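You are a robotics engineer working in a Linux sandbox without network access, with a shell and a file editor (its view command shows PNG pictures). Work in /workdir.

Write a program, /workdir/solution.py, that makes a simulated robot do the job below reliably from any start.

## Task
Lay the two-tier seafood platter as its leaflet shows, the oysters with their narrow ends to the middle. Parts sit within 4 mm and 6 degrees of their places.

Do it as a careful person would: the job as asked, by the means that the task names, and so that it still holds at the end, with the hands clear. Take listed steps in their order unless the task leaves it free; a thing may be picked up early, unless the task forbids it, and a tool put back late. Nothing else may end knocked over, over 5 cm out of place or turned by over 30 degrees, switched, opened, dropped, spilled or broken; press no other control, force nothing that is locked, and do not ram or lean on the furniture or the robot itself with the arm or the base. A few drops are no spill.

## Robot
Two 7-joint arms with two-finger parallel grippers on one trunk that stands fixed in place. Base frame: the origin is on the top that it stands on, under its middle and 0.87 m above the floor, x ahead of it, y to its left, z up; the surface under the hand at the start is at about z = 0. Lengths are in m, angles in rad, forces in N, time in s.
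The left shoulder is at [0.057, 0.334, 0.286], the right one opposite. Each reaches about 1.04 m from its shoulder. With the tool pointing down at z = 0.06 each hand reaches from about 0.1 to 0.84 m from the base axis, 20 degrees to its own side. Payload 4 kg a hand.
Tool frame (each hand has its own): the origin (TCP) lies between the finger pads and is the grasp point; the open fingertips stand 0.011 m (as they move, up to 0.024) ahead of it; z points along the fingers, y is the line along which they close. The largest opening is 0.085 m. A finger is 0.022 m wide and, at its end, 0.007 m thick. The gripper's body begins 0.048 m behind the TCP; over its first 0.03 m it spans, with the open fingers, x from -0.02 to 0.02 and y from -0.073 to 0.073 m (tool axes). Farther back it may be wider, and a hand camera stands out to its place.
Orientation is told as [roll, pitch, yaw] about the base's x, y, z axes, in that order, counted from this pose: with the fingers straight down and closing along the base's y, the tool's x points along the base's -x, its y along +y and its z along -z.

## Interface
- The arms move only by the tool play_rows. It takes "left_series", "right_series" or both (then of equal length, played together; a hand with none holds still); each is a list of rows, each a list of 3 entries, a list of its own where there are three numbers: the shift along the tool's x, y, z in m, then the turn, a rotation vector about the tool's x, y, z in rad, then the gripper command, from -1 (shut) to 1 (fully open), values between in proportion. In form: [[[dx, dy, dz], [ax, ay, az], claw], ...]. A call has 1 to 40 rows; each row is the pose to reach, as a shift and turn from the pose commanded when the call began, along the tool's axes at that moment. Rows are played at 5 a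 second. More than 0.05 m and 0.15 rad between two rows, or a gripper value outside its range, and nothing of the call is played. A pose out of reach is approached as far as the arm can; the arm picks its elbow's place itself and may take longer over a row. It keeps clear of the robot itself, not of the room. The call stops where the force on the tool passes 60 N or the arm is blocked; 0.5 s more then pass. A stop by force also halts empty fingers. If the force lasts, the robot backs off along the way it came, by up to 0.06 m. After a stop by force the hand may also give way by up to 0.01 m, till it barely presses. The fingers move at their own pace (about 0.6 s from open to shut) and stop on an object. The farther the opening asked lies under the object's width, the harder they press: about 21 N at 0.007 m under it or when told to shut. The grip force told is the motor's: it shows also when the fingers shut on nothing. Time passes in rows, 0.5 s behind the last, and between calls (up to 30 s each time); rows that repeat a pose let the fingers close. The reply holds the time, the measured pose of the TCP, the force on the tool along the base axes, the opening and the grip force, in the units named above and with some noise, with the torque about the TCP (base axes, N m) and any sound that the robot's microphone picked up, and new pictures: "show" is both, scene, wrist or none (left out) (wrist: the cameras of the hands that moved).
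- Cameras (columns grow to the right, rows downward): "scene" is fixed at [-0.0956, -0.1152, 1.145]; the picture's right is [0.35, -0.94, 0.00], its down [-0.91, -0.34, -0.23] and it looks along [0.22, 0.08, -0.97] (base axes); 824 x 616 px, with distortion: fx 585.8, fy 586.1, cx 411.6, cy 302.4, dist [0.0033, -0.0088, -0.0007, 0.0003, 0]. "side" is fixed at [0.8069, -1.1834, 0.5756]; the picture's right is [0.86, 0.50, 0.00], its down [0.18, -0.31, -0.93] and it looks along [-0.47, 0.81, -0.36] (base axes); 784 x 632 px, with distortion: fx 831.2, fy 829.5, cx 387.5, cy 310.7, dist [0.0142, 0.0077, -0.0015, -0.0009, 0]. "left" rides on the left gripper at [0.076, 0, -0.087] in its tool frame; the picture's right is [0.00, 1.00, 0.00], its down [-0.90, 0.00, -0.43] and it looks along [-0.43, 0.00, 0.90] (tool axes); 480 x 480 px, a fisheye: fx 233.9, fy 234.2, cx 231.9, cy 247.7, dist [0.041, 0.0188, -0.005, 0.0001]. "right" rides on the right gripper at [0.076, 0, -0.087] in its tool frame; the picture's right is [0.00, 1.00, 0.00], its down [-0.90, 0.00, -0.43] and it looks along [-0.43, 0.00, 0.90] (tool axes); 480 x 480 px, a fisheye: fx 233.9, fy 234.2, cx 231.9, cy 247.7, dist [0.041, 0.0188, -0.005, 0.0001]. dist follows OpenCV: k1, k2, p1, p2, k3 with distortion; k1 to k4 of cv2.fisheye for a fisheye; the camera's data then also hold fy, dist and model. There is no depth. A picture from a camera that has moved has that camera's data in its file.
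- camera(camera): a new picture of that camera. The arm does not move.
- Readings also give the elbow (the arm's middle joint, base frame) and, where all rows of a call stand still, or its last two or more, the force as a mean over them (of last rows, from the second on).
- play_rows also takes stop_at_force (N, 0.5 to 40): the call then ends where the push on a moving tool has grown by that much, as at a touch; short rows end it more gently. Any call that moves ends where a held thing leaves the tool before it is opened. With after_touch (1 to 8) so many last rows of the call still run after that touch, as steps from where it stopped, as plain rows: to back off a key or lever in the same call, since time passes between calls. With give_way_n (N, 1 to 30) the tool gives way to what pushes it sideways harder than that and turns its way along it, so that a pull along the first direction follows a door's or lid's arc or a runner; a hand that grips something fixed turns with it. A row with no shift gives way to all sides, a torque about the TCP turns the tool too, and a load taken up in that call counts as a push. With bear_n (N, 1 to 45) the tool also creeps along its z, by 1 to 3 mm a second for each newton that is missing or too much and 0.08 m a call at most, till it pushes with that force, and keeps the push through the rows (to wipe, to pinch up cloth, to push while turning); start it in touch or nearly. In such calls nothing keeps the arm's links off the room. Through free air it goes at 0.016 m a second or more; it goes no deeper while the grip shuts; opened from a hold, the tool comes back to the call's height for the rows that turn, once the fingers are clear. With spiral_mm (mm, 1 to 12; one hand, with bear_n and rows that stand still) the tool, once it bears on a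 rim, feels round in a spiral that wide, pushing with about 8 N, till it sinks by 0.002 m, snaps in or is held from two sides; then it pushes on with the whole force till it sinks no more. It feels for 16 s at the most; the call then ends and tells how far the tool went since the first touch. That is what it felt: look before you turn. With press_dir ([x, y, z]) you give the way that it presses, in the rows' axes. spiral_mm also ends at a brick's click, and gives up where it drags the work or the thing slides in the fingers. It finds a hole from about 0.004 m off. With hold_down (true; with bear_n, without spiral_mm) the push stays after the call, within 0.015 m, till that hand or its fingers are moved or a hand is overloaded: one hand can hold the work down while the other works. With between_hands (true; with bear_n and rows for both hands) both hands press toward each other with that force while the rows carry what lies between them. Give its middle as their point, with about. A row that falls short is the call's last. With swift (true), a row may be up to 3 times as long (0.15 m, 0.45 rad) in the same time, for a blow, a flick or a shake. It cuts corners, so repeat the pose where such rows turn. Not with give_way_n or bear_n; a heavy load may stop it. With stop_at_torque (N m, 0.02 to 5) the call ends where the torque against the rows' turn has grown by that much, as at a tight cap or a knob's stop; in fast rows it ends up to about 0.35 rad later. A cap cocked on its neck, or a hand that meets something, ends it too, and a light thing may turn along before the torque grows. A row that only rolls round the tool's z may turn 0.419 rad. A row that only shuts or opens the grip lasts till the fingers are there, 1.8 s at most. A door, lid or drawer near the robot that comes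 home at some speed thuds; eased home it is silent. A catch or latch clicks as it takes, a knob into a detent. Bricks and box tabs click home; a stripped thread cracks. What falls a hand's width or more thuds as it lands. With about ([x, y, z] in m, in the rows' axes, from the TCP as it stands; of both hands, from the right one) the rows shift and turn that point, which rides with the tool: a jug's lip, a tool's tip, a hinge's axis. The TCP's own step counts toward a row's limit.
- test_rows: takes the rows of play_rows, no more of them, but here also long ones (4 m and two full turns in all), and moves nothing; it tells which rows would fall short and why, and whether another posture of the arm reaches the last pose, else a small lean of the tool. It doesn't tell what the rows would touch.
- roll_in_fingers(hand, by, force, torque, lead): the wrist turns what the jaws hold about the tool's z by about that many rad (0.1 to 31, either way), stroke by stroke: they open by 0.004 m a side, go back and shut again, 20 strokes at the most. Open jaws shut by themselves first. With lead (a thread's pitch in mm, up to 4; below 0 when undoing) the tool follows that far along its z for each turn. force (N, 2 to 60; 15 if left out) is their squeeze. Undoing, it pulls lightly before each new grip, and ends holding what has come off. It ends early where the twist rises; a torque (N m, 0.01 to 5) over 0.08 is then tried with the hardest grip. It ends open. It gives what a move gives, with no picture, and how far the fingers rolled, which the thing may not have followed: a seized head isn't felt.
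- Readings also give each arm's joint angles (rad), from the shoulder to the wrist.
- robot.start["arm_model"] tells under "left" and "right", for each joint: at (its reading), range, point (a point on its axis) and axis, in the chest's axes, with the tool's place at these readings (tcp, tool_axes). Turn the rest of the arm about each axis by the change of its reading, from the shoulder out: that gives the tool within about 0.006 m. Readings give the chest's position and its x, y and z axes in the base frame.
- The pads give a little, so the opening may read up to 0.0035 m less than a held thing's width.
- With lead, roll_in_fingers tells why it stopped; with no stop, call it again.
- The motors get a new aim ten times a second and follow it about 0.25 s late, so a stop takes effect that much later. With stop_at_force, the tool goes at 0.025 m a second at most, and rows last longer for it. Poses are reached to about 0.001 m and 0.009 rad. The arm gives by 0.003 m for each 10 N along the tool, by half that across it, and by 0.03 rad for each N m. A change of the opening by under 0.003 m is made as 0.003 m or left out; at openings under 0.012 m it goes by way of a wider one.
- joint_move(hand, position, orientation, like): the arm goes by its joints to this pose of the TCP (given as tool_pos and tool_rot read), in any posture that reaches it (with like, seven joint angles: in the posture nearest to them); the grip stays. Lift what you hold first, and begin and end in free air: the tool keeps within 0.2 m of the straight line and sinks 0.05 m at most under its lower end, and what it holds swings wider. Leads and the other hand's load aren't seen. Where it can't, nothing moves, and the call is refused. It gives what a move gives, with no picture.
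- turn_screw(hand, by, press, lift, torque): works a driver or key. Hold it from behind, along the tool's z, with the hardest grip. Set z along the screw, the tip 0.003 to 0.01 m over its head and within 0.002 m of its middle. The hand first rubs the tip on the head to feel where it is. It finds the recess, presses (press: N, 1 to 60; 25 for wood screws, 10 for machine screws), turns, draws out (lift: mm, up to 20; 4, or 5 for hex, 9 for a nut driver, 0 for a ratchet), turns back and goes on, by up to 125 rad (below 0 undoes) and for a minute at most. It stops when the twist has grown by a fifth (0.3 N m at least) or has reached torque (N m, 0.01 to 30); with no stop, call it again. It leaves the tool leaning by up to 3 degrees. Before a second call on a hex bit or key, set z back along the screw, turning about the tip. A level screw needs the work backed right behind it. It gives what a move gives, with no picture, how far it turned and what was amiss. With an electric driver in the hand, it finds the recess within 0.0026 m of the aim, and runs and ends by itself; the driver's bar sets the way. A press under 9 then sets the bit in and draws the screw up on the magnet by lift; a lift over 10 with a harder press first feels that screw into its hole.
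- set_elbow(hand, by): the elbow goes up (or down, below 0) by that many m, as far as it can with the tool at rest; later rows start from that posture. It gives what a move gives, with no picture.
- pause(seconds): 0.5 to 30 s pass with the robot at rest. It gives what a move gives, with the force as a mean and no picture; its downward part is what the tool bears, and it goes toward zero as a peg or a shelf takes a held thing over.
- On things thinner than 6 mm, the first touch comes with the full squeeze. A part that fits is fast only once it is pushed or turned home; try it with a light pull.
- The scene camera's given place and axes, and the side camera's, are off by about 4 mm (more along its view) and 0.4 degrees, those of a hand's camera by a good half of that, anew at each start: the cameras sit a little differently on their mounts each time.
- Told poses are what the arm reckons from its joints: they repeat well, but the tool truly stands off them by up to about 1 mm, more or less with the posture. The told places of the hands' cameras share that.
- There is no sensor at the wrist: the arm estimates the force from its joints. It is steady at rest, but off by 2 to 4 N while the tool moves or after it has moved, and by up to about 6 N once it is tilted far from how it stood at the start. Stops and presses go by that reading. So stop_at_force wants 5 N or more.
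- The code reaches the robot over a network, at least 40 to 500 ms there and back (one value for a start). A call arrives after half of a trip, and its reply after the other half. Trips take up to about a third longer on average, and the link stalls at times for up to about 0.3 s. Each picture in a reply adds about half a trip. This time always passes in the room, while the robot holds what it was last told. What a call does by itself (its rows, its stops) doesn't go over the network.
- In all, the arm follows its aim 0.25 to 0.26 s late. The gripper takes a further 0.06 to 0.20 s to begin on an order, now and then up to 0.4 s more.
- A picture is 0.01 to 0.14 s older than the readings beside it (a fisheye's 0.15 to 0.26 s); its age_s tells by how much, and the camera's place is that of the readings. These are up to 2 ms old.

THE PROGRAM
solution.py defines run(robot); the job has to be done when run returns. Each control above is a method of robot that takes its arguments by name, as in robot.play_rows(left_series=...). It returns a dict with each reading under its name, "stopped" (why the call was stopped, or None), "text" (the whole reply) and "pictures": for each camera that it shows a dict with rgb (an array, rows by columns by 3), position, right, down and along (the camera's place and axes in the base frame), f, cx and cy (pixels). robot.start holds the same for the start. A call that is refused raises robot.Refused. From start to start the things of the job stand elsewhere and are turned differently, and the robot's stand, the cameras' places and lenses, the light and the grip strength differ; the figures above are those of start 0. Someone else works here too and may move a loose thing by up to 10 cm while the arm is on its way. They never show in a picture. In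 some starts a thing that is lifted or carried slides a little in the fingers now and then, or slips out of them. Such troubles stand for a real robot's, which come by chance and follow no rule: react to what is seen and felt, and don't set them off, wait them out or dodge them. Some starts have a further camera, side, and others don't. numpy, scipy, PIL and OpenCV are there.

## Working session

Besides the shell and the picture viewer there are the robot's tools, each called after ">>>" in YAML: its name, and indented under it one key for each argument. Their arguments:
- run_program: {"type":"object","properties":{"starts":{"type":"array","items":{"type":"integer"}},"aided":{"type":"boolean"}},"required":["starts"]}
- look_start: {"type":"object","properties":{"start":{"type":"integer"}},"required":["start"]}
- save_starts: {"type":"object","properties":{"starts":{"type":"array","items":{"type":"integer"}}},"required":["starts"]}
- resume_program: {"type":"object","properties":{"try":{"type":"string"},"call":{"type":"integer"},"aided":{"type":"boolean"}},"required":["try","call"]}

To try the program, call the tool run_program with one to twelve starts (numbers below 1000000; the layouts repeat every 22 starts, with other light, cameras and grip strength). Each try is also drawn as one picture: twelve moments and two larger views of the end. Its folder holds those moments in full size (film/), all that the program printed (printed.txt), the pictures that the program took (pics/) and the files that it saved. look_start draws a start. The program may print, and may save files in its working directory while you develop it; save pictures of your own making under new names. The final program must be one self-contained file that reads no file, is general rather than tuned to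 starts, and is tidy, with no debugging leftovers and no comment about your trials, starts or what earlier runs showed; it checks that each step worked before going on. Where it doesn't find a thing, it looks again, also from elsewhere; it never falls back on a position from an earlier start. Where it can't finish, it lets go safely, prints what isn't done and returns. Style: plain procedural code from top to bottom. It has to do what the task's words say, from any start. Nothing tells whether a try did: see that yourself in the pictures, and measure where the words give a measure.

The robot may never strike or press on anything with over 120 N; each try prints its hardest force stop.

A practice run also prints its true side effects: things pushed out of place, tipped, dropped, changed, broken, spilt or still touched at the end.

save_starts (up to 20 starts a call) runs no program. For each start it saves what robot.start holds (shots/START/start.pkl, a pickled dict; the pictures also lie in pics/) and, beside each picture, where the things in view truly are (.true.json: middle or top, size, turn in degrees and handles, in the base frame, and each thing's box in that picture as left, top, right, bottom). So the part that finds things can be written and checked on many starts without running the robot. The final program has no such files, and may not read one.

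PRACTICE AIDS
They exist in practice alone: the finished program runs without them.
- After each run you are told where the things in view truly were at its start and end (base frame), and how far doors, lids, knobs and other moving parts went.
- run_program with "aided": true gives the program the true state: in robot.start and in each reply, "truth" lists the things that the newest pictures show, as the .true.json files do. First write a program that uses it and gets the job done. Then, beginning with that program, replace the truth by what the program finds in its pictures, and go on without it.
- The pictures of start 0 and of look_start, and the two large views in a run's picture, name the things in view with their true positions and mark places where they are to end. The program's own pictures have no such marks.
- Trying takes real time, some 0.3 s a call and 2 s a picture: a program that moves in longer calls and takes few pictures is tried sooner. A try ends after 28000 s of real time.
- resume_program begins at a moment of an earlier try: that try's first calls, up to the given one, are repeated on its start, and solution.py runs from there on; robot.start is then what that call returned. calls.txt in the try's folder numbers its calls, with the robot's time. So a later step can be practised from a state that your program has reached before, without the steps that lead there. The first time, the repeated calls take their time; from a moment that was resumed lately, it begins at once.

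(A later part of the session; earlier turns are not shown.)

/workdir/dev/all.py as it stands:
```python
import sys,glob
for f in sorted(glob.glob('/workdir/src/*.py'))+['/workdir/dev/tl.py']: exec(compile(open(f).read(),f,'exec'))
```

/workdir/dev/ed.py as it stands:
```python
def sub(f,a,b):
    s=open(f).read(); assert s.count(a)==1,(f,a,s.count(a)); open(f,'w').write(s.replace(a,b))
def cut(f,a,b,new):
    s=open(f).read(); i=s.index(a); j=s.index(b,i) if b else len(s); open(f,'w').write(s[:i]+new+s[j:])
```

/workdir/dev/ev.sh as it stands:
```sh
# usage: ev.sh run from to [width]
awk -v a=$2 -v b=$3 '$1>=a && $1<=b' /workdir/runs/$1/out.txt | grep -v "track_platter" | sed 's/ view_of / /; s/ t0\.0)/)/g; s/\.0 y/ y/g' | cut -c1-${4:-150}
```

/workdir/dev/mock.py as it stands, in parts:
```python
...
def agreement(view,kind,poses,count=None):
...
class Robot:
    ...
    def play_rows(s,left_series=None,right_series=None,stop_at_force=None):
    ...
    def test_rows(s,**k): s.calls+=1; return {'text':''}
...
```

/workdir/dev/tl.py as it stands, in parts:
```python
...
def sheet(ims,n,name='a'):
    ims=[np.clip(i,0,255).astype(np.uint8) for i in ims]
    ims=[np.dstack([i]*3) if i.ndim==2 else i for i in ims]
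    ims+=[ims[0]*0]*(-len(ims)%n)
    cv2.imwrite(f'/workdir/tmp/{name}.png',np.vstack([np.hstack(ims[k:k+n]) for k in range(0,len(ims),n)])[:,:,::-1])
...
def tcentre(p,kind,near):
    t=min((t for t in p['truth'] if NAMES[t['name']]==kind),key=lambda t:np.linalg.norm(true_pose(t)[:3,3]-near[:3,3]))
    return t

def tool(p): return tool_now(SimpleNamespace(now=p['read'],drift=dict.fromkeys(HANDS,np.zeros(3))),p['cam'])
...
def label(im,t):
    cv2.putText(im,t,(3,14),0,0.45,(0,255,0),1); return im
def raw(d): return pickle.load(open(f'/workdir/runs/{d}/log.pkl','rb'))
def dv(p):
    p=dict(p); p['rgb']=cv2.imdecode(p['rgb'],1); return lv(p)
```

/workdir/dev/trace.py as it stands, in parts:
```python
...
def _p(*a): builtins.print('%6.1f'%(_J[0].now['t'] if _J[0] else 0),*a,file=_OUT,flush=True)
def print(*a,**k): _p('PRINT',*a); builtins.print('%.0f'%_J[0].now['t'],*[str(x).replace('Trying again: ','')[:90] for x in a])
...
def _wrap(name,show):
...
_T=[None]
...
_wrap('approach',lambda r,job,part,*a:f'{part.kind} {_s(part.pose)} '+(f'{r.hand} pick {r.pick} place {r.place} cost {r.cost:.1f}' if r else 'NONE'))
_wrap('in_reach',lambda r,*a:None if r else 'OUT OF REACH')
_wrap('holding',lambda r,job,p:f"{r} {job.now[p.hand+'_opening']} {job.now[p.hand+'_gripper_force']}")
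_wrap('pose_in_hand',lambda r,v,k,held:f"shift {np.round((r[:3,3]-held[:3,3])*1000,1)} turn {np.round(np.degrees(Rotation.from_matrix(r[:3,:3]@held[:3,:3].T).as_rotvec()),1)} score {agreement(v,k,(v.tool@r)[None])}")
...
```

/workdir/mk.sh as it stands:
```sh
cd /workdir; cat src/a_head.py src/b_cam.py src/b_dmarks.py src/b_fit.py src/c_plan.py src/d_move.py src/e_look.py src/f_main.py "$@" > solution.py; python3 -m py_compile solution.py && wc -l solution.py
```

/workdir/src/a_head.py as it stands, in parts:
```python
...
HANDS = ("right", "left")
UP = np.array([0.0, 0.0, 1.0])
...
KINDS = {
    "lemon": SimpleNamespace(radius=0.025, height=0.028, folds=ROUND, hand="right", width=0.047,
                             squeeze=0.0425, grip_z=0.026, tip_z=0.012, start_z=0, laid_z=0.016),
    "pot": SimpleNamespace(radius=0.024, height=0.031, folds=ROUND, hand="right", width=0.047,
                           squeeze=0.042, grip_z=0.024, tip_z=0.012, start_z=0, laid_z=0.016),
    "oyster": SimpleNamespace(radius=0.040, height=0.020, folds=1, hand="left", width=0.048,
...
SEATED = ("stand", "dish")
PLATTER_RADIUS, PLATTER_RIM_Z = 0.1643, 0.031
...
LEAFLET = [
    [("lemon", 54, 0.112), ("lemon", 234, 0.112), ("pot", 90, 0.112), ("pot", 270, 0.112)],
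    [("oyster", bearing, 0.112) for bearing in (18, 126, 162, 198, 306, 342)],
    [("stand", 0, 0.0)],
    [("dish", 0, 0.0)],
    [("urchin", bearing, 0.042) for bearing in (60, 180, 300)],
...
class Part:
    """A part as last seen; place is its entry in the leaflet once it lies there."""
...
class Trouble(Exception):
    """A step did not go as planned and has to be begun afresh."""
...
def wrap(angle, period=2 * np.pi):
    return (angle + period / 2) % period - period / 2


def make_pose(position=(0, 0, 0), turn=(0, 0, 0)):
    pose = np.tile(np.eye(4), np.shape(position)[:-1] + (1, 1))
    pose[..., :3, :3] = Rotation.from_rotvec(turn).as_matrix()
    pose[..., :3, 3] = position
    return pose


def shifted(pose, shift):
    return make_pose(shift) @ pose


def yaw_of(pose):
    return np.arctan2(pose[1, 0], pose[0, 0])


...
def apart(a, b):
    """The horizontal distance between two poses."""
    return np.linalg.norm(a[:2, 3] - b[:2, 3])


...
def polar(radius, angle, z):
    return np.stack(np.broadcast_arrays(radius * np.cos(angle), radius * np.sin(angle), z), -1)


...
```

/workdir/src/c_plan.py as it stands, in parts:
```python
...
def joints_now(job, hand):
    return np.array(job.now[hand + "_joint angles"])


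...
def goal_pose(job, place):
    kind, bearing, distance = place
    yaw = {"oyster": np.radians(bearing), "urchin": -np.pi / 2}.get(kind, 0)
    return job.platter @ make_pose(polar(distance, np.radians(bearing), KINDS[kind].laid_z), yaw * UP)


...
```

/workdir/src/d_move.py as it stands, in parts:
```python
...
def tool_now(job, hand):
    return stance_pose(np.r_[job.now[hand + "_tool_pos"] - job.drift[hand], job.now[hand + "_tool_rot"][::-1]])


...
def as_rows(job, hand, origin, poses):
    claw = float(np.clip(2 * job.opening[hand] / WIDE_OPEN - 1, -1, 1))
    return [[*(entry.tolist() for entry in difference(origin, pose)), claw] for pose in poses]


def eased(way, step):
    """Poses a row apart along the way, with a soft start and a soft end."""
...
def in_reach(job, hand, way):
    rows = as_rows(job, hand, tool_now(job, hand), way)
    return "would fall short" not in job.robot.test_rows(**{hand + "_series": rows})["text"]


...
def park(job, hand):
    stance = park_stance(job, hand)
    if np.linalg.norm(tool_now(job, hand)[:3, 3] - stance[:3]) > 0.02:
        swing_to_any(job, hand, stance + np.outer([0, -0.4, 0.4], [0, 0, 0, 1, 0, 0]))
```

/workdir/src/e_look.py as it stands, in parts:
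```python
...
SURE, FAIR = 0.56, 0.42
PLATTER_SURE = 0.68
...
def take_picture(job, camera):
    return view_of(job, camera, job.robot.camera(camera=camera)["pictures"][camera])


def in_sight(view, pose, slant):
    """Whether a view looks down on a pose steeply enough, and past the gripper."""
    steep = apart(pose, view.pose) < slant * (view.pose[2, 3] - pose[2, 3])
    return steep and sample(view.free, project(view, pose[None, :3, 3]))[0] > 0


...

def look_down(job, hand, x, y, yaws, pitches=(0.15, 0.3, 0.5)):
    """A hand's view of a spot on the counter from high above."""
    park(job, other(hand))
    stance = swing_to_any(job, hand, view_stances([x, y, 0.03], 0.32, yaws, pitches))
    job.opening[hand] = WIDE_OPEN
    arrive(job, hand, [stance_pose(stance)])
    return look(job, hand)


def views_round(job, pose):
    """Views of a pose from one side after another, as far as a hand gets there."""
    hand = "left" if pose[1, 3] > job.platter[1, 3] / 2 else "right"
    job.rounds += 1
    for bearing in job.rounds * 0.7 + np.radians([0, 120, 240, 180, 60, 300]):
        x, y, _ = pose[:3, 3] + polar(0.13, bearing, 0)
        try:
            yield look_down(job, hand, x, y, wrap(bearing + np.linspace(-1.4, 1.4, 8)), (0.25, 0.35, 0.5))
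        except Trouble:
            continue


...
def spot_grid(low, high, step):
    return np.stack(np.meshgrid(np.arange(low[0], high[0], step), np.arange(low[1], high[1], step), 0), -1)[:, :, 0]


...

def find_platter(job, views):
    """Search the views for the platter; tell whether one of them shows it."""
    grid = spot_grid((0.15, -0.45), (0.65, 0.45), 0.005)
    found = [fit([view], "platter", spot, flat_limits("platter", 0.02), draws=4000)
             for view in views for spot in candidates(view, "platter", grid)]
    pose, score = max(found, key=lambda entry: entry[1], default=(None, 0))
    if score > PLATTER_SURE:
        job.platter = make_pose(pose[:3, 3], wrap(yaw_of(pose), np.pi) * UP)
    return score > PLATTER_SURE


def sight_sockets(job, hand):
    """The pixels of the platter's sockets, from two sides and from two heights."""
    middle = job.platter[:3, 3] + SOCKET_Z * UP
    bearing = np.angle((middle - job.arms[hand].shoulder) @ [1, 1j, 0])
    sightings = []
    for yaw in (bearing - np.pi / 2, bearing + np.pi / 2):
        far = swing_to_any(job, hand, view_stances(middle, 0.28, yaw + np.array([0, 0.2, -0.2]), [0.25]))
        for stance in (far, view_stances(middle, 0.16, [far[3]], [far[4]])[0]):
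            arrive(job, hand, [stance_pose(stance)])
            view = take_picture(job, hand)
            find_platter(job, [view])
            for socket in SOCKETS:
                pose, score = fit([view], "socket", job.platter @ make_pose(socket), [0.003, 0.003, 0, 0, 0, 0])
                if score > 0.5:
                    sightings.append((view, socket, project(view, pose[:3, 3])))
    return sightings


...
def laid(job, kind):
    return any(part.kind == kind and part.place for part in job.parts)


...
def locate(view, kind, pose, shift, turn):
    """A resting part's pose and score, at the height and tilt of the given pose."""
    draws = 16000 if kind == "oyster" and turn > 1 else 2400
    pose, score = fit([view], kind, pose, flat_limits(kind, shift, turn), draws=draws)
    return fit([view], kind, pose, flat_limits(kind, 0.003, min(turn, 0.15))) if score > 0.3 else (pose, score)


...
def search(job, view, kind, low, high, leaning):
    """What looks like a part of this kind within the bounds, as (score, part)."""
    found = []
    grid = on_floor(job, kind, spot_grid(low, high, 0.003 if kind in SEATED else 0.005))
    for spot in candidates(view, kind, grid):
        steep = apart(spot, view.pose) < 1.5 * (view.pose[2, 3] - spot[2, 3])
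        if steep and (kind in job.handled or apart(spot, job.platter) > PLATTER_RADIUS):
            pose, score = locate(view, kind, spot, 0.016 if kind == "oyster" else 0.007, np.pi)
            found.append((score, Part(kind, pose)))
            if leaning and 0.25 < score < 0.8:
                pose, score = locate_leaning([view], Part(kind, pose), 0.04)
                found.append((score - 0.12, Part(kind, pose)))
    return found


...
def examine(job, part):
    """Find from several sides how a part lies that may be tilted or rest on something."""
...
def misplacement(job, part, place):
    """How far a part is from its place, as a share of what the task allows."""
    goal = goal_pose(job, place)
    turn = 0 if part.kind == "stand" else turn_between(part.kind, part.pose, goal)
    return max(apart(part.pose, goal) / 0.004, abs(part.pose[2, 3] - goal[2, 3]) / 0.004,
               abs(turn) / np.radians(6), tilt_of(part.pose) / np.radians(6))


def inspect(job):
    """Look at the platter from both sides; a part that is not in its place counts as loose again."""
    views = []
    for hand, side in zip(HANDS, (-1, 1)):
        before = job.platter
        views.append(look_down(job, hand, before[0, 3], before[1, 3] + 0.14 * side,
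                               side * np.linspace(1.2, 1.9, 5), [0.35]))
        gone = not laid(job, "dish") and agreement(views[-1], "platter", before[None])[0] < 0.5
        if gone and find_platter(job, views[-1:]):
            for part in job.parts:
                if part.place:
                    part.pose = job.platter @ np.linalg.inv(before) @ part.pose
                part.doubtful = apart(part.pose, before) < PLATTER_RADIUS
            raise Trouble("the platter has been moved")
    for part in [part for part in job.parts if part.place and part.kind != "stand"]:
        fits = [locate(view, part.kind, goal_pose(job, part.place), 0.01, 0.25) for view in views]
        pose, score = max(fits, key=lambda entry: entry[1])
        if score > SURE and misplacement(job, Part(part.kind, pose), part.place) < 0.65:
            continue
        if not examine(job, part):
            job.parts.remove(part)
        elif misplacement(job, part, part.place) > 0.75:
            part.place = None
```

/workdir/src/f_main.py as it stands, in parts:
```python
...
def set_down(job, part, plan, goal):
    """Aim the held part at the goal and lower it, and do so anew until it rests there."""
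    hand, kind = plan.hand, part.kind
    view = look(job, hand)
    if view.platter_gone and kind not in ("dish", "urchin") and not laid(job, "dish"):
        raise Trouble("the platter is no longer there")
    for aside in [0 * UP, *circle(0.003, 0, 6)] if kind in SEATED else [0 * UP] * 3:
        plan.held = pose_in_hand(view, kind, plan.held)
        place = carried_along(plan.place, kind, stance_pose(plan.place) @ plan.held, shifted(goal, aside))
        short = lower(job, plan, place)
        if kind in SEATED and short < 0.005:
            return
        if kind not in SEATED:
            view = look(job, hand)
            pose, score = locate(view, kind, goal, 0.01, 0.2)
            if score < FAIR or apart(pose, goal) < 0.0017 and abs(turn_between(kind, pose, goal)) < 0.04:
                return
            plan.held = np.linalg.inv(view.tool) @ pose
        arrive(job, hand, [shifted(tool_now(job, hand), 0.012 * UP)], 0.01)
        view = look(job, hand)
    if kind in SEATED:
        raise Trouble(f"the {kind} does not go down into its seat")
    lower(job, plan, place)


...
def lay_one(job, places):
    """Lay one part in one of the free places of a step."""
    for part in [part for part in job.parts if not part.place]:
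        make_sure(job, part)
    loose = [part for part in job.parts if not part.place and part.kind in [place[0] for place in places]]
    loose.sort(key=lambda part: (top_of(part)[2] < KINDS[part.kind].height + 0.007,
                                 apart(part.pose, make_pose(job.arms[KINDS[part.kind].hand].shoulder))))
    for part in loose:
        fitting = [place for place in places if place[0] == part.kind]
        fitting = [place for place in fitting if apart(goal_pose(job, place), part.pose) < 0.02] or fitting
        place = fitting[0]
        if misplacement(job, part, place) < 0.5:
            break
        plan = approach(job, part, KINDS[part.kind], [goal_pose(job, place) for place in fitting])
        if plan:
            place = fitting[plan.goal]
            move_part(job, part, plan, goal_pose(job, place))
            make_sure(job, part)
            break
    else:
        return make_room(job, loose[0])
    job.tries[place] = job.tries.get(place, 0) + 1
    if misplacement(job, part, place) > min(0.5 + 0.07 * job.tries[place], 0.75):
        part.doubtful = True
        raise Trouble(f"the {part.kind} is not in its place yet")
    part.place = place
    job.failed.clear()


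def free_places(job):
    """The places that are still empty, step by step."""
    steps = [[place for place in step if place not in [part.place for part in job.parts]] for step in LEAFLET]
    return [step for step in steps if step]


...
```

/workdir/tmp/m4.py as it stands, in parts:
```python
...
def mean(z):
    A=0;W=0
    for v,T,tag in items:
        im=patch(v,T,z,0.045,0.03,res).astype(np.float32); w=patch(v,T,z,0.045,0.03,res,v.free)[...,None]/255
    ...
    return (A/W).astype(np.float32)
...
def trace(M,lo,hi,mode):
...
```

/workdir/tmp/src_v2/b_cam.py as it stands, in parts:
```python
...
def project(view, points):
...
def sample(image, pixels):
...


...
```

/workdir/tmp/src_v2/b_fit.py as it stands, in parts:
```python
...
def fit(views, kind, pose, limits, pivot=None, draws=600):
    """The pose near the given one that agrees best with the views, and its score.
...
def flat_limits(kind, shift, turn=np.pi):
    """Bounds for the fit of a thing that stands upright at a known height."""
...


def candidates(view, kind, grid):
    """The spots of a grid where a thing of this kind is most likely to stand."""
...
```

```bash
cd /workdir && cat > tmp/e1.py <<'EOF'
exec(open('dev/ed.py').read())
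f='src/e_look.py'
cut(f,"def in_sight","def look_down",'''def slant(view, pose):
    """How far aside of a camera a pose is, for each metre below it."""
    return apart(pose, view.pose) / max(view.pose[2, 3] - pose[2, 3], 0.01)


def look(job, hand):
    """A hand's view. Where it shows the platter or its upper tier, that corrects the arm's own reckoning."""
    job.drift[hand] = np.zeros(3)
    view = take_picture(job, hand)
    kind, landmark = ("dish", goal_pose(job, ("dish", 0, 0))) if laid(job, "dish") else ("platter", job.platter)
    seen, score = fit([view], kind, landmark, [0.005, 0.005, 0, 0, 0, 0])
    view.anchored = score > FAIR and slant(view, landmark) < 2
    if view.anchored:
        job.drift[hand] = (seen - landmark)[:3, 3]
        view.pose, view.tool = shifted(view.pose, -job.drift[hand]), tool_now(job, hand)
    return view


''')
cut(f,"def find_platter","def sight_sockets",'''def spot_platter(views):
    """The pose at which the platter shows best in any of the views, and its score."""
    grid = spot_grid((0.15, -0.45), (0.65, 0.45), 0.005)
    found = [fit([view], "platter", spot, flat_limits("platter", 0.02), draws=4000)
             for view in views for spot in candidates(view, "platter", grid)]
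    return max(found, key=lambda entry: entry[1], default=(None, 0))


def find_platter(job, views):
    pose, score = spot_platter(views)
    if score > PLATTER_SURE:
        job.platter = make_pose(pose[:3, 3], wrap(yaw_of(pose), np.pi) * UP)
    return score > PLATTER_SURE


''')
sub(f,'''        steep = apart(spot, view.pose) < 1.5 * (view.pose[2, 3] - spot[2, 3])
        if steep and (''','''        if slant(view, spot) < 1.5 and (''')
sub(f,'''        gone = not laid(job, "dish") and agreement(views[-1], "platter", before[None])[0] < 0.5
        if gone and find_platter(job, views[-1:]):''','''        if not views[-1].anchored and find_platter(job, views[-1:]):''')
sub('src/f_main.py','''    if view.platter_gone and kind not in ("dish", "urchin") and not laid(job, "dish"):''','''    if not view.anchored and spot_platter([view])[1] > PLATTER_SURE > agreement(view, "platter", job.platter[None]):''')
EOF
python3 tmp/e1.py; cat >> dev/tl.py <<'EOF'
def in_sight(view,pose,s): return slant(view,pose)<s and sample(view.free, project(view, pose[None, :3, 3]))[0] > 0
def relook(p,platter=None):
    """the logged picture through the present look()"""
    q=dict(p); q['rgb']=cv2.imdecode(p['rgb'],1); h=p['cam']
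    job=SimpleNamespace(now=p['read'],drift=dict.fromkeys(HANDS,np.zeros(3)),platter=p['platter'],parts=[Part(*x) for x in p['parts']],handled=set(),robot=SimpleNamespace(camera=lambda camera:{'pictures':{h:q}}),mount={h:np.linalg.inv(tool(p))@p['pose']})
    return job,look(job,h)
EOF
cat > tmp/v7.py <<'EOF'
exec(open('/workdir/dev/all.py').read())
np.set_printoptions(precision=1)
for d in sys.argv[1:]:
    L=raw(d)
    for n,p in enumerate(L):
        if p['tag']=='inspect' and p['cam']=='left':
            (j0,v0),(job,v1)=relook(L[n-1]),relook(p); s='';E=[]
            for part in job.parts:
                if part.place and part.kind!='stand':
                    g=goal_pose(job,part.place); pose,sc=max((locate(v,part.kind,g,0.01,0.25) for v in(v0,v1)),key=lambda e:e[1]); m=misplacement(job,Part(part.kind,pose),part.place)
                    t=tcentre(dict(truth=p['truth']+L[n-1]['truth']),part.kind,g); E.append(np.linalg.norm(pose[:2,3]-t['centre'][:2])*1000)
                    if sc<SURE or m>0.55: s+=f" {part.kind}{part.place[1]}:{sc:.2f}/{m:.2f}/e{E[-1]:.1f}"
            print(d,n,j0.drift['right'][:2]*1000,job.drift['left'][:2]*1000,f'err {np.mean(E):.1f} {np.max(E):.1f}',s)
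EOF
export OMP_NUM_THREADS=1; python3 tmp/v7.py 012_start2 012_start3 > tmp/o1 & python3 tmp/v7.py 012_start4 012_start11; wait; cat tmp/o1
```

```text
012_start4 40 [0.5 0.2] [ 0.1 -0.3] err 0.6 1.0 
012_start4 75 [0.4 0.1] [-0.1 -0.1] err 0.7 1.7 
012_start4 86 [0.6 0.9] [ 0.2 -0.4] err 0.7 1.6 
012_start4 94 [0.2 0.7] [-0.1 -0. ] err 0.7 1.4 
012_start4 102 [ 0.8 -0.1] [ 0.2 -0.7] err 1.2 2.0  lemon54:0.37/0.47/e0.6
012_start4 125 [0.5 0.3] [ 0.4 -0.9] err 1.0 1.6  lemon54:0.36/0.41/e1.2
012_start11 40 [-0.4  1. ] [ 1.9 -1.8] err 0.9 1.2 
012_start11 70 [-0.6  0.5] [ 1.2 -1. ] err 1.0 1.6 
012_start11 85 [-0.3  1.1] [ 1.4 -1.6] err 1.0 1.6 
012_start11 96 [-0.9  0.8] [ 1.3 -1.3] err 0.9 1.6  oyster306:0.71/0.68/e0.1
012_start11 107 [-0.1  0.7] [ 1.3 -1.3] err 1.0 2.0  oyster306:0.71/0.65/e0.3 lemon234:0.70/0.59/e2.0
012_start11 118 [0.6 0.3] [ 1.8 -1.6] err 1.0 2.0  oyster306:0.75/0.63/e0.3 oyster18:0.56/0.65/e2.0 lemon54:0.32/0.01/e1.6
012_start11 147 [-0.5  0.7] [ 2. -2.] err 0.8 1.9  oyster18:0.52/0.65/e1.8 lemon54:0.30/0.10/e1.9
012_start2 45 [ 0.4 -0.6] [-0.9  0.4] err 0.8 1.1 
012_start2 83 [ 0.7 -0.5] [-1.8  0.2] err 0.7 1.4  oyster306:0.87/0.58/e0.9
012_start2 94 [ 1.1 -0.3] [-0.7  1. ] err 1.0 1.6  oyster306:0.88/0.58/e1.1
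012_start2 102 [ 0.9 -0.1] [-0.5  0.6] err 1.0 2.0  oyster306:0.88/0.65/e1.3 lemon54:0.52/0.41/e1.0 lemon234:0.54/0.20/e0.8
012_start2 128 [0.9 0. ] [-0.7  0.9] err 1.0 2.4  oyster306:0.85/0.65/e1.5 lemon54:0.51/0.38/e1.0 lemon234:0.51/0.15/e1.0
012_start3 43 [ 0.1 -0.2] [ 0.2 -0.8] err 0.5 0.8 
012_start3 59 [ 0.2 -0.3] [ 0.2 -0.2] err 0.6 1.2 
012_start3 88 [ 0.1 -0.1] [ 0.1 -0.6] err 0.7 1.4 
012_start3 96 [ 0.5 -0.2] [ 0.3 -0.3] err 0.9 1.3 
012_start3 104 [-0.2 -0.2] [-0.3 -0.4] err 0.9 1.7  oyster18:0.48/0.16/e0.3 lemon54:0.23/0.19/e0.8
012_start3 130 [-0.1 -0.2] [-0.1 -1.1] err 1.0 1.9  oyster18:0.45/0.24/e0.7 lemon54:0.25/0.25/e1.1 oyster126:0.56/0.40/e1.4
012_start3 154 [-0.4  0.1] [-0.3 -1.1] err 0.9 1.5  oyster18:0.46/0.19/e0.6 oyster126:0.55/0.40/e1.4 lemon54:0.23/0.19/e0.9
```

```bash
cd /workdir && cat > tmp/v8.py <<'EOF'
exec(open('/workdir/dev/all.py').read())
ims=[]
for a in sys.argv[2:]:
    d,ns=a.split(':'); L=raw(d)
    for n in map(int,ns.split(',')):
        v=dv(L[n]); im=v.rgb.copy(); im[cv2.Canny((v.free*255).astype(np.uint8),10,20)>0]=(255,0,0); ims.append(label(cv2.resize(im,(480,480)),f'{d} {n}'))
sheet(ims,int(sys.argv[1]))
EOF
python3 tmp/v8.py 3 012_start3:103,104 012_start11:118
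```

```text
(no output)
```

View /workdir/tmp/a.png

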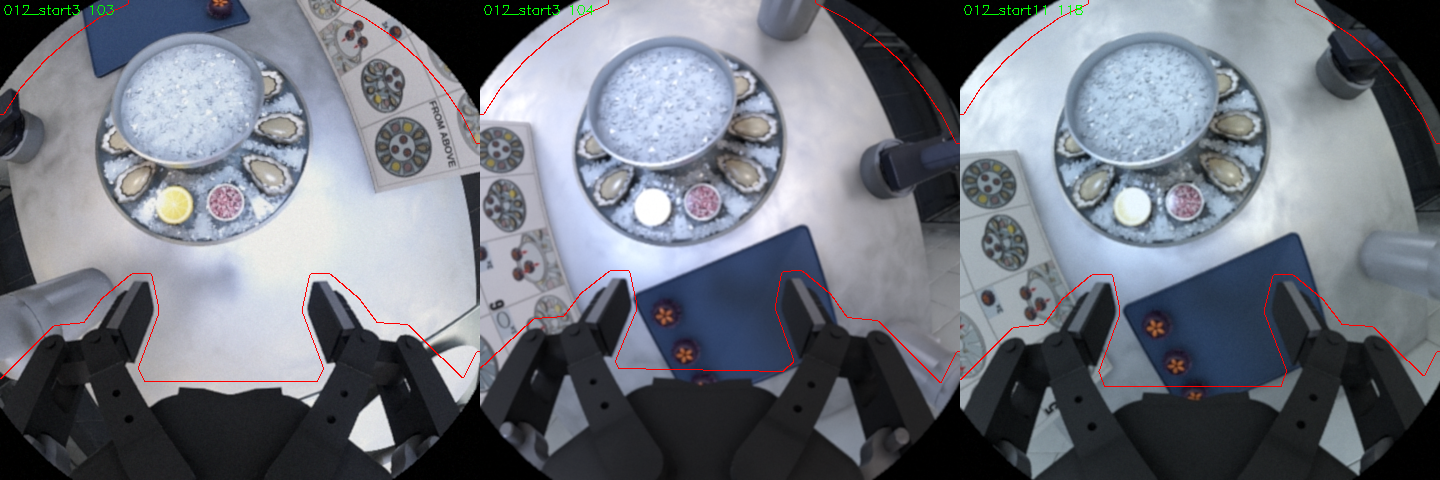

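```bash
cd /workdir && sh dev/ev.sh 012_start4 505 555 200 | grep -v drift; grep -n -i "test_rows" runs/012_start2/calls.txt | cut -c1-200 | head -3; sh dev/ev.sh 012_start3 215 256 260 | grep -E "notice" | grep -o "dish:[^)]*)"
```

```text
 505.1 holding True 0.048 14.7
 505.1 lower 0.4 [-1.4, -0.2, 0.2]
 505.1 #69 left set_down
 505.1 set_down *oyster:0.87(460.5,-37.0,61.8 y-52.4 t0.2) *oyster:0.82(458.9,-35.8,16 y-52.3)
 509.4 #70 left move_part
 509.4 move_part *oyster:0.94(459.3,-36.2,16 y-52.3)
 509.4 misplacement 0.09 ('oyster', 306, 0.112) (459.3,-36.2,16 y-52.3)
 520.8 in_reach OUT OF REACH
 530.2 approach oyster (416.9,426.4,4 y-2.1) left pick [0.423 0.426 0.035 3.105 0.    0.   ] place [0.319 0.146 0.047 5.369 0.    0.   ] cost 1.9
 531.8 #71 left take_hold
 531.8 notice *oyster:0.94(417.1,425.4,4 y-1.7) oyster:0.94(417.1,425.4,4 y-1.7) urchin:1.01(510.2,422.5,4 y-18.6) urchin:0.96(508.0,350.4,4 y-18.2) urchin:0.95(505.9,278.2,4 y-18.1)
 539.1 #72 left take_hold
 539.1 notice *oyster:0.93(416.9,425.5,4 y-1.6) oyster:0.93(416.9,425.5,4 y-1.5) urchin:0.94(508.4,350.4,4 y-19.4) urchin:0.95(506.3,277.5,4 y-18.4) urchin:0.97(510.4,422.8,4 y-19.1)
 545.4 #73 left take_hold
 545.4 holding True 0.048 15.5
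 549.8 glide stopped in row 7 (left hand): the held thing left the tool; the commanded pose is now the measured one
 549.8 holding False 0.0433 0.1
 553.9 PRINT Trying again: stopped in row 7 (left hand): the held thing left the tool; the commanded pose is now the measured one
47:47 152.9 s test_rows
67:67 210.0 s test_rows
87:87 264.4 s test_rows
dish:0.57(447.6,-451.6,0 y0.0)
```

```bash
cd /workdir && cat > tmp/e1.py <<'EOF'
exec(open('dev/ed.py').read())
f='src/e_look.py'
sub(f,'''        x, y, _ = pose[:3, 3] + polar(0.13, bearing, 0)
        try:
            yield look_down(job, hand, x, y, wrap''','''        eye = shifted(pose, polar(0.13, bearing, 0))
        if laid(job, "dish") and pose[2, 3] < 0.08 and apart(eye, job.platter) < 0.12:
            continue
        try:
            yield look_down(job, hand, *eye[:2, 3], wrap''')
cut(f,"def inspect(job)",None,'''def shows_in_place(job, view, part):
    pose, score = locate(view, part.kind, goal_pose(job, part.place), 0.01, 0.25)
    return score > SURE and misplacement(job, Part(part.kind, pose), part.place) < 0.65


def inspect(job):
    """Look at the platter from all sides; a part that is not in its place counts as loose again."""
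    unseen = [part for part in job.parts if part.place and part.kind != "stand"]
    before = job.platter
    for hand, bearing in (("right", -1.1), ("left", 2.1), ("left", 0.9), ("right", -2.2)):
        eye = shifted(before, polar(0.17 if laid(job, "dish") else 0.12, bearing, 0))
        view = look_down(job, hand, *eye[:2, 3], bearing + np.linspace(-0.8, 0.8, 7), [0.35])
        if not view.anchored and find_platter(job, [view]):
            for part in job.parts:
                part.doubtful |= apart(part.pose, before) < PLATTER_RADIUS
                if part.place:
                    part.pose = job.platter @ np.linalg.inv(before) @ part.pose
            raise Trouble("the platter has been moved")
        unseen = [part for part in unseen if not shows_in_place(job, view, part)]
        if not unseen:
            return
    for part in unseen:
        if not examine(job, part):
            job.parts.remove(part)
        elif misplacement(job, part, part.place) > 0.75:
            part.place = None
''')
sub('src/f_main.py',"min(0.5 + 0.07 * job.tries[place], 0.75)","min(0.42 + 0.08 * job.tries[place], 0.75)")
f='dev/trace.py'
sub(f,"_wrap('in_reach',lambda r,*a:None if r else 'OUT OF REACH')","""def in_reach(job,hand,way):
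    t=job.robot.test_rows(**{hand+'_series':as_rows(job,hand,tool_now(job,hand),way)})['text']
    if 'would fall short' in t: _p('OUT OF REACH',joints_now(job,hand),t[:500].replace('\\n',' '))
    return 'would fall short' not in t""")
sub(f,"_wrap('holding',lambda r,job,p:f","_wrap('holding',lambda r,job,p:(not r or abs(job.now[p.hand+'_opening']-p.size.width)>0.0015) and f")
EOF
python3 tmp/e1.py; cat > dev/inject.py <<'EOF'


# ---- development: drop parts on purpose
_RNG=np.random.default_rng(); _DROP=[None]; _DONE={}
_carry,_glide=carry,glide
def carry(job,part,plan,goal):
    _DROP[0]=None
    if _DONE.get(part.kind,0)<_MAX[part.kind] and not getattr(part,'dropped',0) and apart(part.pose,job.platter)>0.17:
        _DONE[part.kind]=_DONE.get(part.kind,0)+1; part.dropped=1; _DROP[0]=(part,plan)
    return _carry(job,part,plan,goal)
_MAX=dict(lemon=2,pot=2,oyster=3,stand=1,dish=1,urchin=3)
def glide(job,hand,way,step=0.03,**o):
    if not _DROP[0] or len(way)<5: return _glide(job,hand,way,step,**o)
    part,plan=_DROP[0]; _DROP[0]=None
    origin=tool_now(job,hand); poses=eased([origin,*way],step)[:40]; k=int(_RNG.integers(0,len(poses)-3))
    rows=as_rows(job,hand,origin,poses[:k+3])
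    for r in rows[k:]: r[2]=min(1,r[2]+0.4)
    job.now=job.robot.play_rows(**{hand+'_series':rows}); at=tool_now(job,hand)
    job.now=job.robot.pause(seconds=1); job.now['stopped']='dropped on purpose'; _LAST.append((part,at,hand))
    return job.now['stopped']
_LAST=[]; _move_part=move_part
def move_part(job,part,plan,goal):
    try: return _move_part(job,part,plan,goal)
    finally:
        if _LAST:
            _,at,hand=_LAST.pop(); park(job,hand); take_picture(job,'scene'); T=list(_T[0]); take_picture(job,hand); T+=_T[0]
            known=[q.pose for q in job.parts if q is not part and q.kind==part.kind]
            T=[t for t in T if part.kind in t['name'] and all(np.linalg.norm(t['centre']-P[:3]@[0,0,KINDS[part.kind].height/2,1])>0.012 for P in known)]
            t=min(T,key=lambda t:np.linalg.norm(t['centre'][:2]-at[:2,3]),default=None)
            print('DROP',part.kind,f'z{at[2,3]:.2f}',t and f"went {np.linalg.norm(t['centre'][:2]-at[:2,3])*1000:.0f} r{np.linalg.norm(t['centre'][:2]-job.platter[:2,3])*1000:.0f} z{t['centre'][2]} tilt {t['tilt']}")
            if t and t['tilt']>_GIVE_UP:
                for n,v in enumerate(views_round(job,make_pose(t['centre']))):
                    if n==2: break
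                if part.kind in SEATED: raise SystemExit(0)
                job.parts.remove(part); free=[p for s in free_places(job) for p in s if p[0]==part.kind]
                pl=min(free,key=lambda p:apart(goal_pose(job,p),make_pose(t['centre'])))
                for s in LEAFLET:
                    if pl in s: s.remove(pl)
_GIVE_UP=50
EOF
TRACE=trace OMP_NUM_THREADS=1 timeout 500 python3 dev/mock.py 0.03 0.005 5 2>&1 | tail -8; sh mk.sh dev/trace.py dev/inject.py
```

```text
823 827 ** drop urchin [0.359 0.095 0.124]
833 the part has slipped out
861 863 ** move urchin [0.42  0.429 0.004]
870 873 ** move urchin [0.369 0.414 0.004]
873 the urchin is no longer there
935 things round the urchin have moved
1009 The platter is laid.
1009 == start 5 worst 0.00 calls 550 pics 163 t 1009 cpu 37
1483 solution.py
```

```bash
cd /workdir && sed -i 's/stand=1,dish=1,urchin=3/stand=int(_RNG.random()<0.5),dish=int(_RNG.random()<0.5),urchin=3/' dev/inject.py && sh mk.sh dev/trace.py dev/inject.py
```

```text
1483 solution.py
```

>>> run_program:
  starts: [5,7,14,17]
  aided: true

```text
start 5: the program ran to its end; ended at 2656 s after 1040 calls; force stops 0; side effects: none; picture: runs/013_start5/film.png
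truly, at the start (base frame, m): ice platter middle [0.336, 0.058, 0.017], turned -92.0 degrees; ring stand middle [0.092, -0.106, 0.05], turned 4.0 degrees; ice dish middle [0.492, -0.259, 0.017], turned -91.0 degrees; sauce pot middle [0.412, -0.387, 0.016], turned -139.0 degrees; oyster middle [0.257, 0.478, 0.014], turned -12.0 degrees; oyster middle [0.243, 0.408, 0.014], turned -7.0 degrees; oyster middle [0.228, 0.337, 0.014], turned -17.0 degrees; lemon half middle [0.03, -0.225, 0.014], turned 89.0 degrees; sauce pot middle [0.279, -0.243, 0.016], turned -155.0 degrees; oyster middle [0.359, 0.457, 0.014], turned -12.0 degrees; oyster middle [0.344, 0.386, 0.014], turned -7.0 degrees; oyster middle [0.33, 0.316, 0.014], turned -17.0 degrees; lemon half middle [0.182, -0.318, 0.014], turned -35.0 degrees; sea urchin middle [0.45, 0.438, 0.018], turned -102.0 degrees; sea urchin middle [0.435, 0.367, 0.018], turned -102.0 degrees; sea urchin middle [0.42, 0.297, 0.018], turned -102.0 degrees
truly, at the end (base frame, m): ice platter middle [0.336, 0.058, 0.017], turned -92.0 degrees; ring stand middle [0.336, 0.058, 0.066], turned -2.0 degrees; ice dish middle [0.335, 0.057, 0.123], turned -92.0 degrees; sauce pot middle [0.331, -0.055, 0.032], turned -112.0 degrees; oyster middle [0.23, 0.097, 0.026], turned 160.0 degrees; oyster middle [0.398, -0.035, 0.026], turned -56.0 degrees; oyster middle [0.274, 0.151, 0.026], turned 124.0 degrees; lemon half middle [0.267, -0.03, 0.03], turned 160.0 degrees; sauce pot middle [0.339, 0.171, 0.032], turned -166.0 degrees; oyster middle [0.227, 0.028, 0.026], turned -165.0 degrees; oyster middle [0.441, 0.019, 0.026], turned -21.0 degrees; oyster middle [0.444, 0.089, 0.026], turned 16.0 degrees; lemon half middle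 [0.405, 0.144, 0.03], turned -16.0 degrees; sea urchin middle [0.354, 0.02, 0.138], turned 123.0 degrees; sea urchin middle [0.241, 0.258, 0.014], turned -165.0 degrees; sea urchin middle [0.294, 0.058, 0.138], turned 51.0 degrees
135 DROP lemon z0.08 went 70 r26 z0.039 tilt 1
135 dropped on purpose
237 DROP lemon z0.09 went 70 r70 z0.034 tilt 23
237 dropped on purpose
358 DROP pot z0.09 went 84 r270 z0.016 tilt 0
358 dropped on purpose
472 DROP pot z0.08 went 49 r435 z0.016 tilt 0
472 dropped on purpose
600 DROP oyster z0.10 went 45 r253 z0.014 tilt 0
600 dropped on purpose
686 DROP oyster z0.08 went 23 r358 z0.014 tilt 0
686 dropped on purpose
810 things round the oyster have moved
899 DROP oyster z0.13 went 50 r71 z0.036 tilt 2
899 dropped on purpose
1358 things round the oyster have moved
1437 the oyster is no longer there
1515 things round the oyster have moved
1603 things round the oyster have moved
2012 DROP urchin z0.18 went 61 r106 z0.056 tilt 8
2012 dropped on purpose
2433 DROP urchin z0.18 went 180 r221 z0.014 tilt 180
2461 dropped on purpose
2540 DROP urchin z0.18 went 12 r202 z0.019 tilt 31
2540 dropped on purpose
2656 The platter is laid.

start 7: the program ran to its end; ended at 2060 s after 829 calls; force stops 0; side effects: none; picture: runs/013_start7/film.png
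truly, at the start (base frame, m): ice platter middle [0.39, 0.039, 0.017], turned -89.0 degrees; ring stand middle [0.164, -0.239, 0.05], turned -85.0 degrees; ice dish middle [0.476, -0.263, 0.017], turned -91.0 degrees; sauce pot middle [0.47, -0.399, 0.016], turned 92.0 degrees; oyster middle [0.197, 0.446, 0.014], turned 10.0 degrees; oyster middle [0.209, 0.375, 0.014], turned 15.0 degrees; oyster middle [0.222, 0.304, 0.014], turned 5.0 degrees; lemon half middle [0.16, -0.065, 0.014], turned -76.0 degrees; sauce pot middle [0.265, -0.368, 0.016], turned 9.0 degrees; oyster middle [0.3, 0.463, 0.014], turned 10.0 degrees; oyster middle [0.312, 0.392, 0.014], turned 15.0 degrees; oyster middle [0.324, 0.321, 0.014], turned 5.0 degrees; lemon half middle [0.337, -0.171, 0.014], turned 16.0 degrees; sea urchin middle [0.391, 0.479, 0.018], turned -80.0 degrees; sea urchin middle [0.403, 0.408, 0.018], turned -80.0 degrees; sea urchin middle [0.415, 0.337, 0.018], turned -80.0 degrees
truly, at the end (base frame, m): ice platter middle [0.39, 0.039, 0.017], turned -89.0 degrees; ring stand middle [0.39, 0.039, 0.066], turned -89.0 degrees; ice dish middle [0.389, 0.04, 0.123], turned -85.0 degrees; sauce pot middle [0.388, 0.151, 0.032], turned -27.0 degrees; oyster middle [0.283, 0.002, 0.026], turned -161.0 degrees; oyster middle [0.281, 0.072, 0.026], turned 163.0 degrees; oyster middle [0.458, -0.051, 0.026], turned -52.0 degrees; lemon half middle [0.326, -0.052, 0.03], turned -84.0 degrees; sauce pot middle [0.392, -0.074, 0.032], turned -20.0 degrees; oyster middle [0.497, 0.006, 0.026], turned -17.0 degrees; oyster middle [0.322, 0.129, 0.026], turned 128.0 degrees; oyster middle [0.495, 0.076, 0.026], turned 19.0 degrees; lemon half middle [0.453, 0.131,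 0.03], turned 15.0 degrees; sea urchin middle [0.435, 0.223, 0.018], turned -139.0 degrees; sea urchin middle [0.348, 0.04, 0.138], turned -18.0 degrees; sea urchin middle [0.403, 0.252, 0.014], turned -174.0 degrees
119 DROP pot z0.10 went 44 r409 z0.016 tilt 0
119 dropped on purpose
249 DROP lemon z0.08 went 56 r196 z0.014 tilt 0
249 dropped on purpose
333 DROP lemon z0.08 went 43 r72 z0.041 tilt 11
333 dropped on purpose
493 DROP pot z0.09 went 6 r111 z0.032 tilt 180
512 dropped on purpose
582 DROP oyster z0.08 went 64 r324 z0.026 tilt 23
582 dropped on purpose
665 DROP oyster z0.09 went 61 r236 z0.016 tilt 41
665 dropped on purpose
782 DROP oyster z0.10 went 36 r437 z0.014 tilt 0
782 dropped on purpose
884 stopped in row 6 (left hand): the held thing left the tool; the commanded pose is now the 
1136 the part has slipped out
1352 things round the oyster have moved
1644 stopped in row 8 (right hand): the held thing left the tool; the commanded pose is now the
1770 DROP urchin z0.07 None
1770 dropped on purpose
1896 DROP urchin z0.19 went 102 r210 z0.014 tilt 180
1908 dropped on purpose
1972 DROP urchin z0.19 went 63 r189 z0.018 tilt 29
1972 dropped on purpose
2004 the urchin cannot be reached
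2018 the urchin cannot be reached
2032 the urchin cannot be reached
2046 the urchin cannot be reached
2060 Stopping: the urchin cannot be reached
2060 Not laid: urchin

start 14: the program ran to its end; ended at 576 s after 219 calls; force stops 0; side effects: none; picture: runs/013_start14/film.png
truly, at the start (base frame, m): ice platter middle [0.361, 0.1, 0.017], turned -89.0 degrees; ring stand middle [0.142, -0.143, 0.05], turned -7.0 degrees; ice dish middle [0.5, -0.268, 0.017], turned 154.0 degrees; sauce pot middle [0.527, -0.109, 0.016], turned 107.0 degrees; oyster middle [0.201, 0.491, 0.014], turned 1.0 degrees; oyster middle [0.202, 0.419, 0.014], turned 6.0 degrees; oyster middle [0.203, 0.346, 0.014], turned -4.0 degrees; lemon half middle [0.328, -0.151, 0.014], turned -161.0 degrees; sauce pot middle [0.312, -0.291, 0.016], turned -65.0 degrees; oyster middle [0.305, 0.492, 0.014], turned 1.0 degrees; oyster middle [0.306, 0.42, 0.014], turned 6.0 degrees; oyster middle [0.307, 0.348, 0.014], turned -4.0 degrees; lemon half middle [0.156, -0.313, 0.014], turned -78.0 degrees; sea urchin middle [0.397, 0.494, 0.018], turned -89.0 degrees; sea urchin middle [0.398, 0.422, 0.018], turned -89.0 degrees; sea urchin middle [0.4, 0.35, 0.018], turned -89.0 degrees
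truly, at the end (base frame, m): ice platter middle [0.254, 0.097, 0.017], turned -96.0 degrees; ring stand middle [0.142, -0.143, 0.05], turned -7.0 degrees; ice dish middle [0.5, -0.268, 0.017], turned 154.0 degrees; sauce pot middle [0.527, -0.109, 0.016], turned 107.0 degrees; oyster middle [0.201, 0.491, 0.014], turned 1.0 degrees; oyster middle [0.202, 0.419, 0.014], turned 6.0 degrees; oyster middle [0.203, 0.346, 0.014], turned -4.0 degrees; lemon half middle [0.237, -0.005, 0.039], turned -117.0 degrees; sauce pot middle [0.278, -0.018, 0.041], turned -116.0 degrees; oyster middle [0.305, 0.492, 0.014], turned 1.0 degrees; oyster middle [0.306, 0.42, 0.014], turned 6.0 degrees; oyster middle [0.307, 0.348, 0.014], turned -4.0 degrees; lemon half middle [0.343, 0.04, 0.037], turned -5.0 degrees; sea urchin middle [0.397, 0.494, 0.018], turned -89.0 degrees; sea urchin middle [0.398, 0.422, 0.018], turned -89.0 degrees; sea urchin middle [0.4, 0.35, 0.018], turned -89.0 degrees
37 Looking for the platter again: the views of the sockets do not agree
196 DROP lemon z0.09 went 30 r106 z0.037 tilt 161
218 dropped on purpose
270 DROP pot z0.09 went 74 r225 z0.016 tilt 0
270 dropped on purpose
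340 DROP lemon z0.10 went 27 r129 z0.038 tilt 72
361 dropped on purpose
439 the pot is not in its place yet
508 the pot is not in its place yet
517 the platter has been moved
569 Stopping: stopped in row 10 (right hand): the force on the tool changed by as much as was 
576 Not laid: pot, pot, oyster, oyster, oyster, oyster, oyster, oyster, stand, dish, urchin, u

start 17: the program ran to its end; ended at 5253 s after 2039 calls; force stops 0; side effects: none; picture: runs/013_start17/film.png
truly, at the start (base frame, m): ice platter middle [0.36, -0.031, 0.017], turned -90.0 degrees; ring stand middle [0.197, -0.278, 0.05], turned -68.0 degrees; ice dish middle [0.49, -0.321, 0.017], turned -79.0 degrees; sauce pot middle [0.322, -0.279, 0.016], turned 105.0 degrees; oyster middle [0.195, 0.355, 0.014], turned 6.0 degrees; oyster middle [0.203, 0.283, 0.014], turned 11.0 degrees; oyster middle [0.21, 0.212, 0.014], turned 1.0 degrees; lemon half middle [0.321, -0.366, 0.014], turned 175.0 degrees; sauce pot middle [0.307, -0.48, 0.016], turned -59.0 degrees; oyster middle [0.299, 0.365, 0.014], turned 6.0 degrees; oyster middle [0.306, 0.294, 0.014], turned 11.0 degrees; oyster middle [0.313, 0.222, 0.014], turned 1.0 degrees; lemon half middle [0.223, -0.483, 0.014], turned -17.0 degrees; sea urchin middle [0.391, 0.374, 0.018], turned -84.0 degrees; sea urchin middle [0.398, 0.303, 0.018], turned -84.0 degrees; sea urchin middle [0.405, 0.231, 0.018], turned -84.0 degrees
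truly, at the end (base frame, m): ice platter middle [0.361, -0.031, 0.017], turned -90.0 degrees; ring stand middle [0.197, -0.278, 0.05], turned -68.0 degrees; ice dish middle [0.49, -0.321, 0.017], turned -79.0 degrees; sauce pot middle [0.36, 0.081, 0.032], turned 97.0 degrees; oyster middle [0.294, 0.088, 0.032], turned -131.0 degrees; oyster middle [0.468, -0.065, 0.026], turned -18.0 degrees; oyster middle [0.254, 0.005, 0.026], turned 163.0 degrees; lemon half middle [0.426, 0.059, 0.03], turned -174.0 degrees; sauce pot middle [0.362, -0.144, 0.032], turned -55.0 degrees; oyster middle [0.254, -0.066, 0.026], turned -162.0 degrees; oyster middle [0.467, 0.005, 0.026], turned 18.0 degrees; oyster middle [0.427, -0.122, 0.026], turned -54.0 degrees; lemon half middle [0.295, -0.121, 0.03], turned -43.0 degrees; sea urchin middle [0.391, 0.374, 0.018], turned -84.0 degrees; sea urchin middle [0.398, 0.303, 0.018], turned -84.0 degrees; sea urchin middle [0.405, 0.231, 0.018], turned -84.0 degrees
136 DROP lemon z0.08 went 59 r394 z0.014 tilt 0
136 dropped on purpose
200 DROP lemon z0.08 went 56 r107 z0.033 tilt 13
200 dropped on purpose
338 DROP pot z0.10 went 40 r237 z0.016 tilt 0
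338 dropped on purpose
389 stopped in row 5 (right hand): the held thing left the tool; the commanded pose is now the
644 DROP oyster z0.10 went 74 r136 z0.032 tilt 17
644 dropped on purpose
714 DROP oyster z0.15 went 26 r80 z0.039 tilt 12
714 dropped on purpose
865 the lemon is not in its place yet
1002 the lemon is not in its place yet
1192 the pot is not in its place yet
1330 the lemon is no longer there
1413 the lemon is no longer there
1562 the pot is no longer there
1655 the pot is no longer there
1914 DROP oyster z0.10 went 31 r87 z0.035 tilt 0
1914 dropped on purpose
2152 stopped in row 5 (left hand): the held thing left the tool; the commanded pose is now the 
4695 the left hand fell short
4760 the left hand fell short
4819 the left hand fell short
5109 the left hand fell short
5176 the left hand fell short
5238 the left hand fell short
5249 Stopping: too many attempts
5253 Not laid: oyster, stand, dish, urchin, urchin, urchin
```

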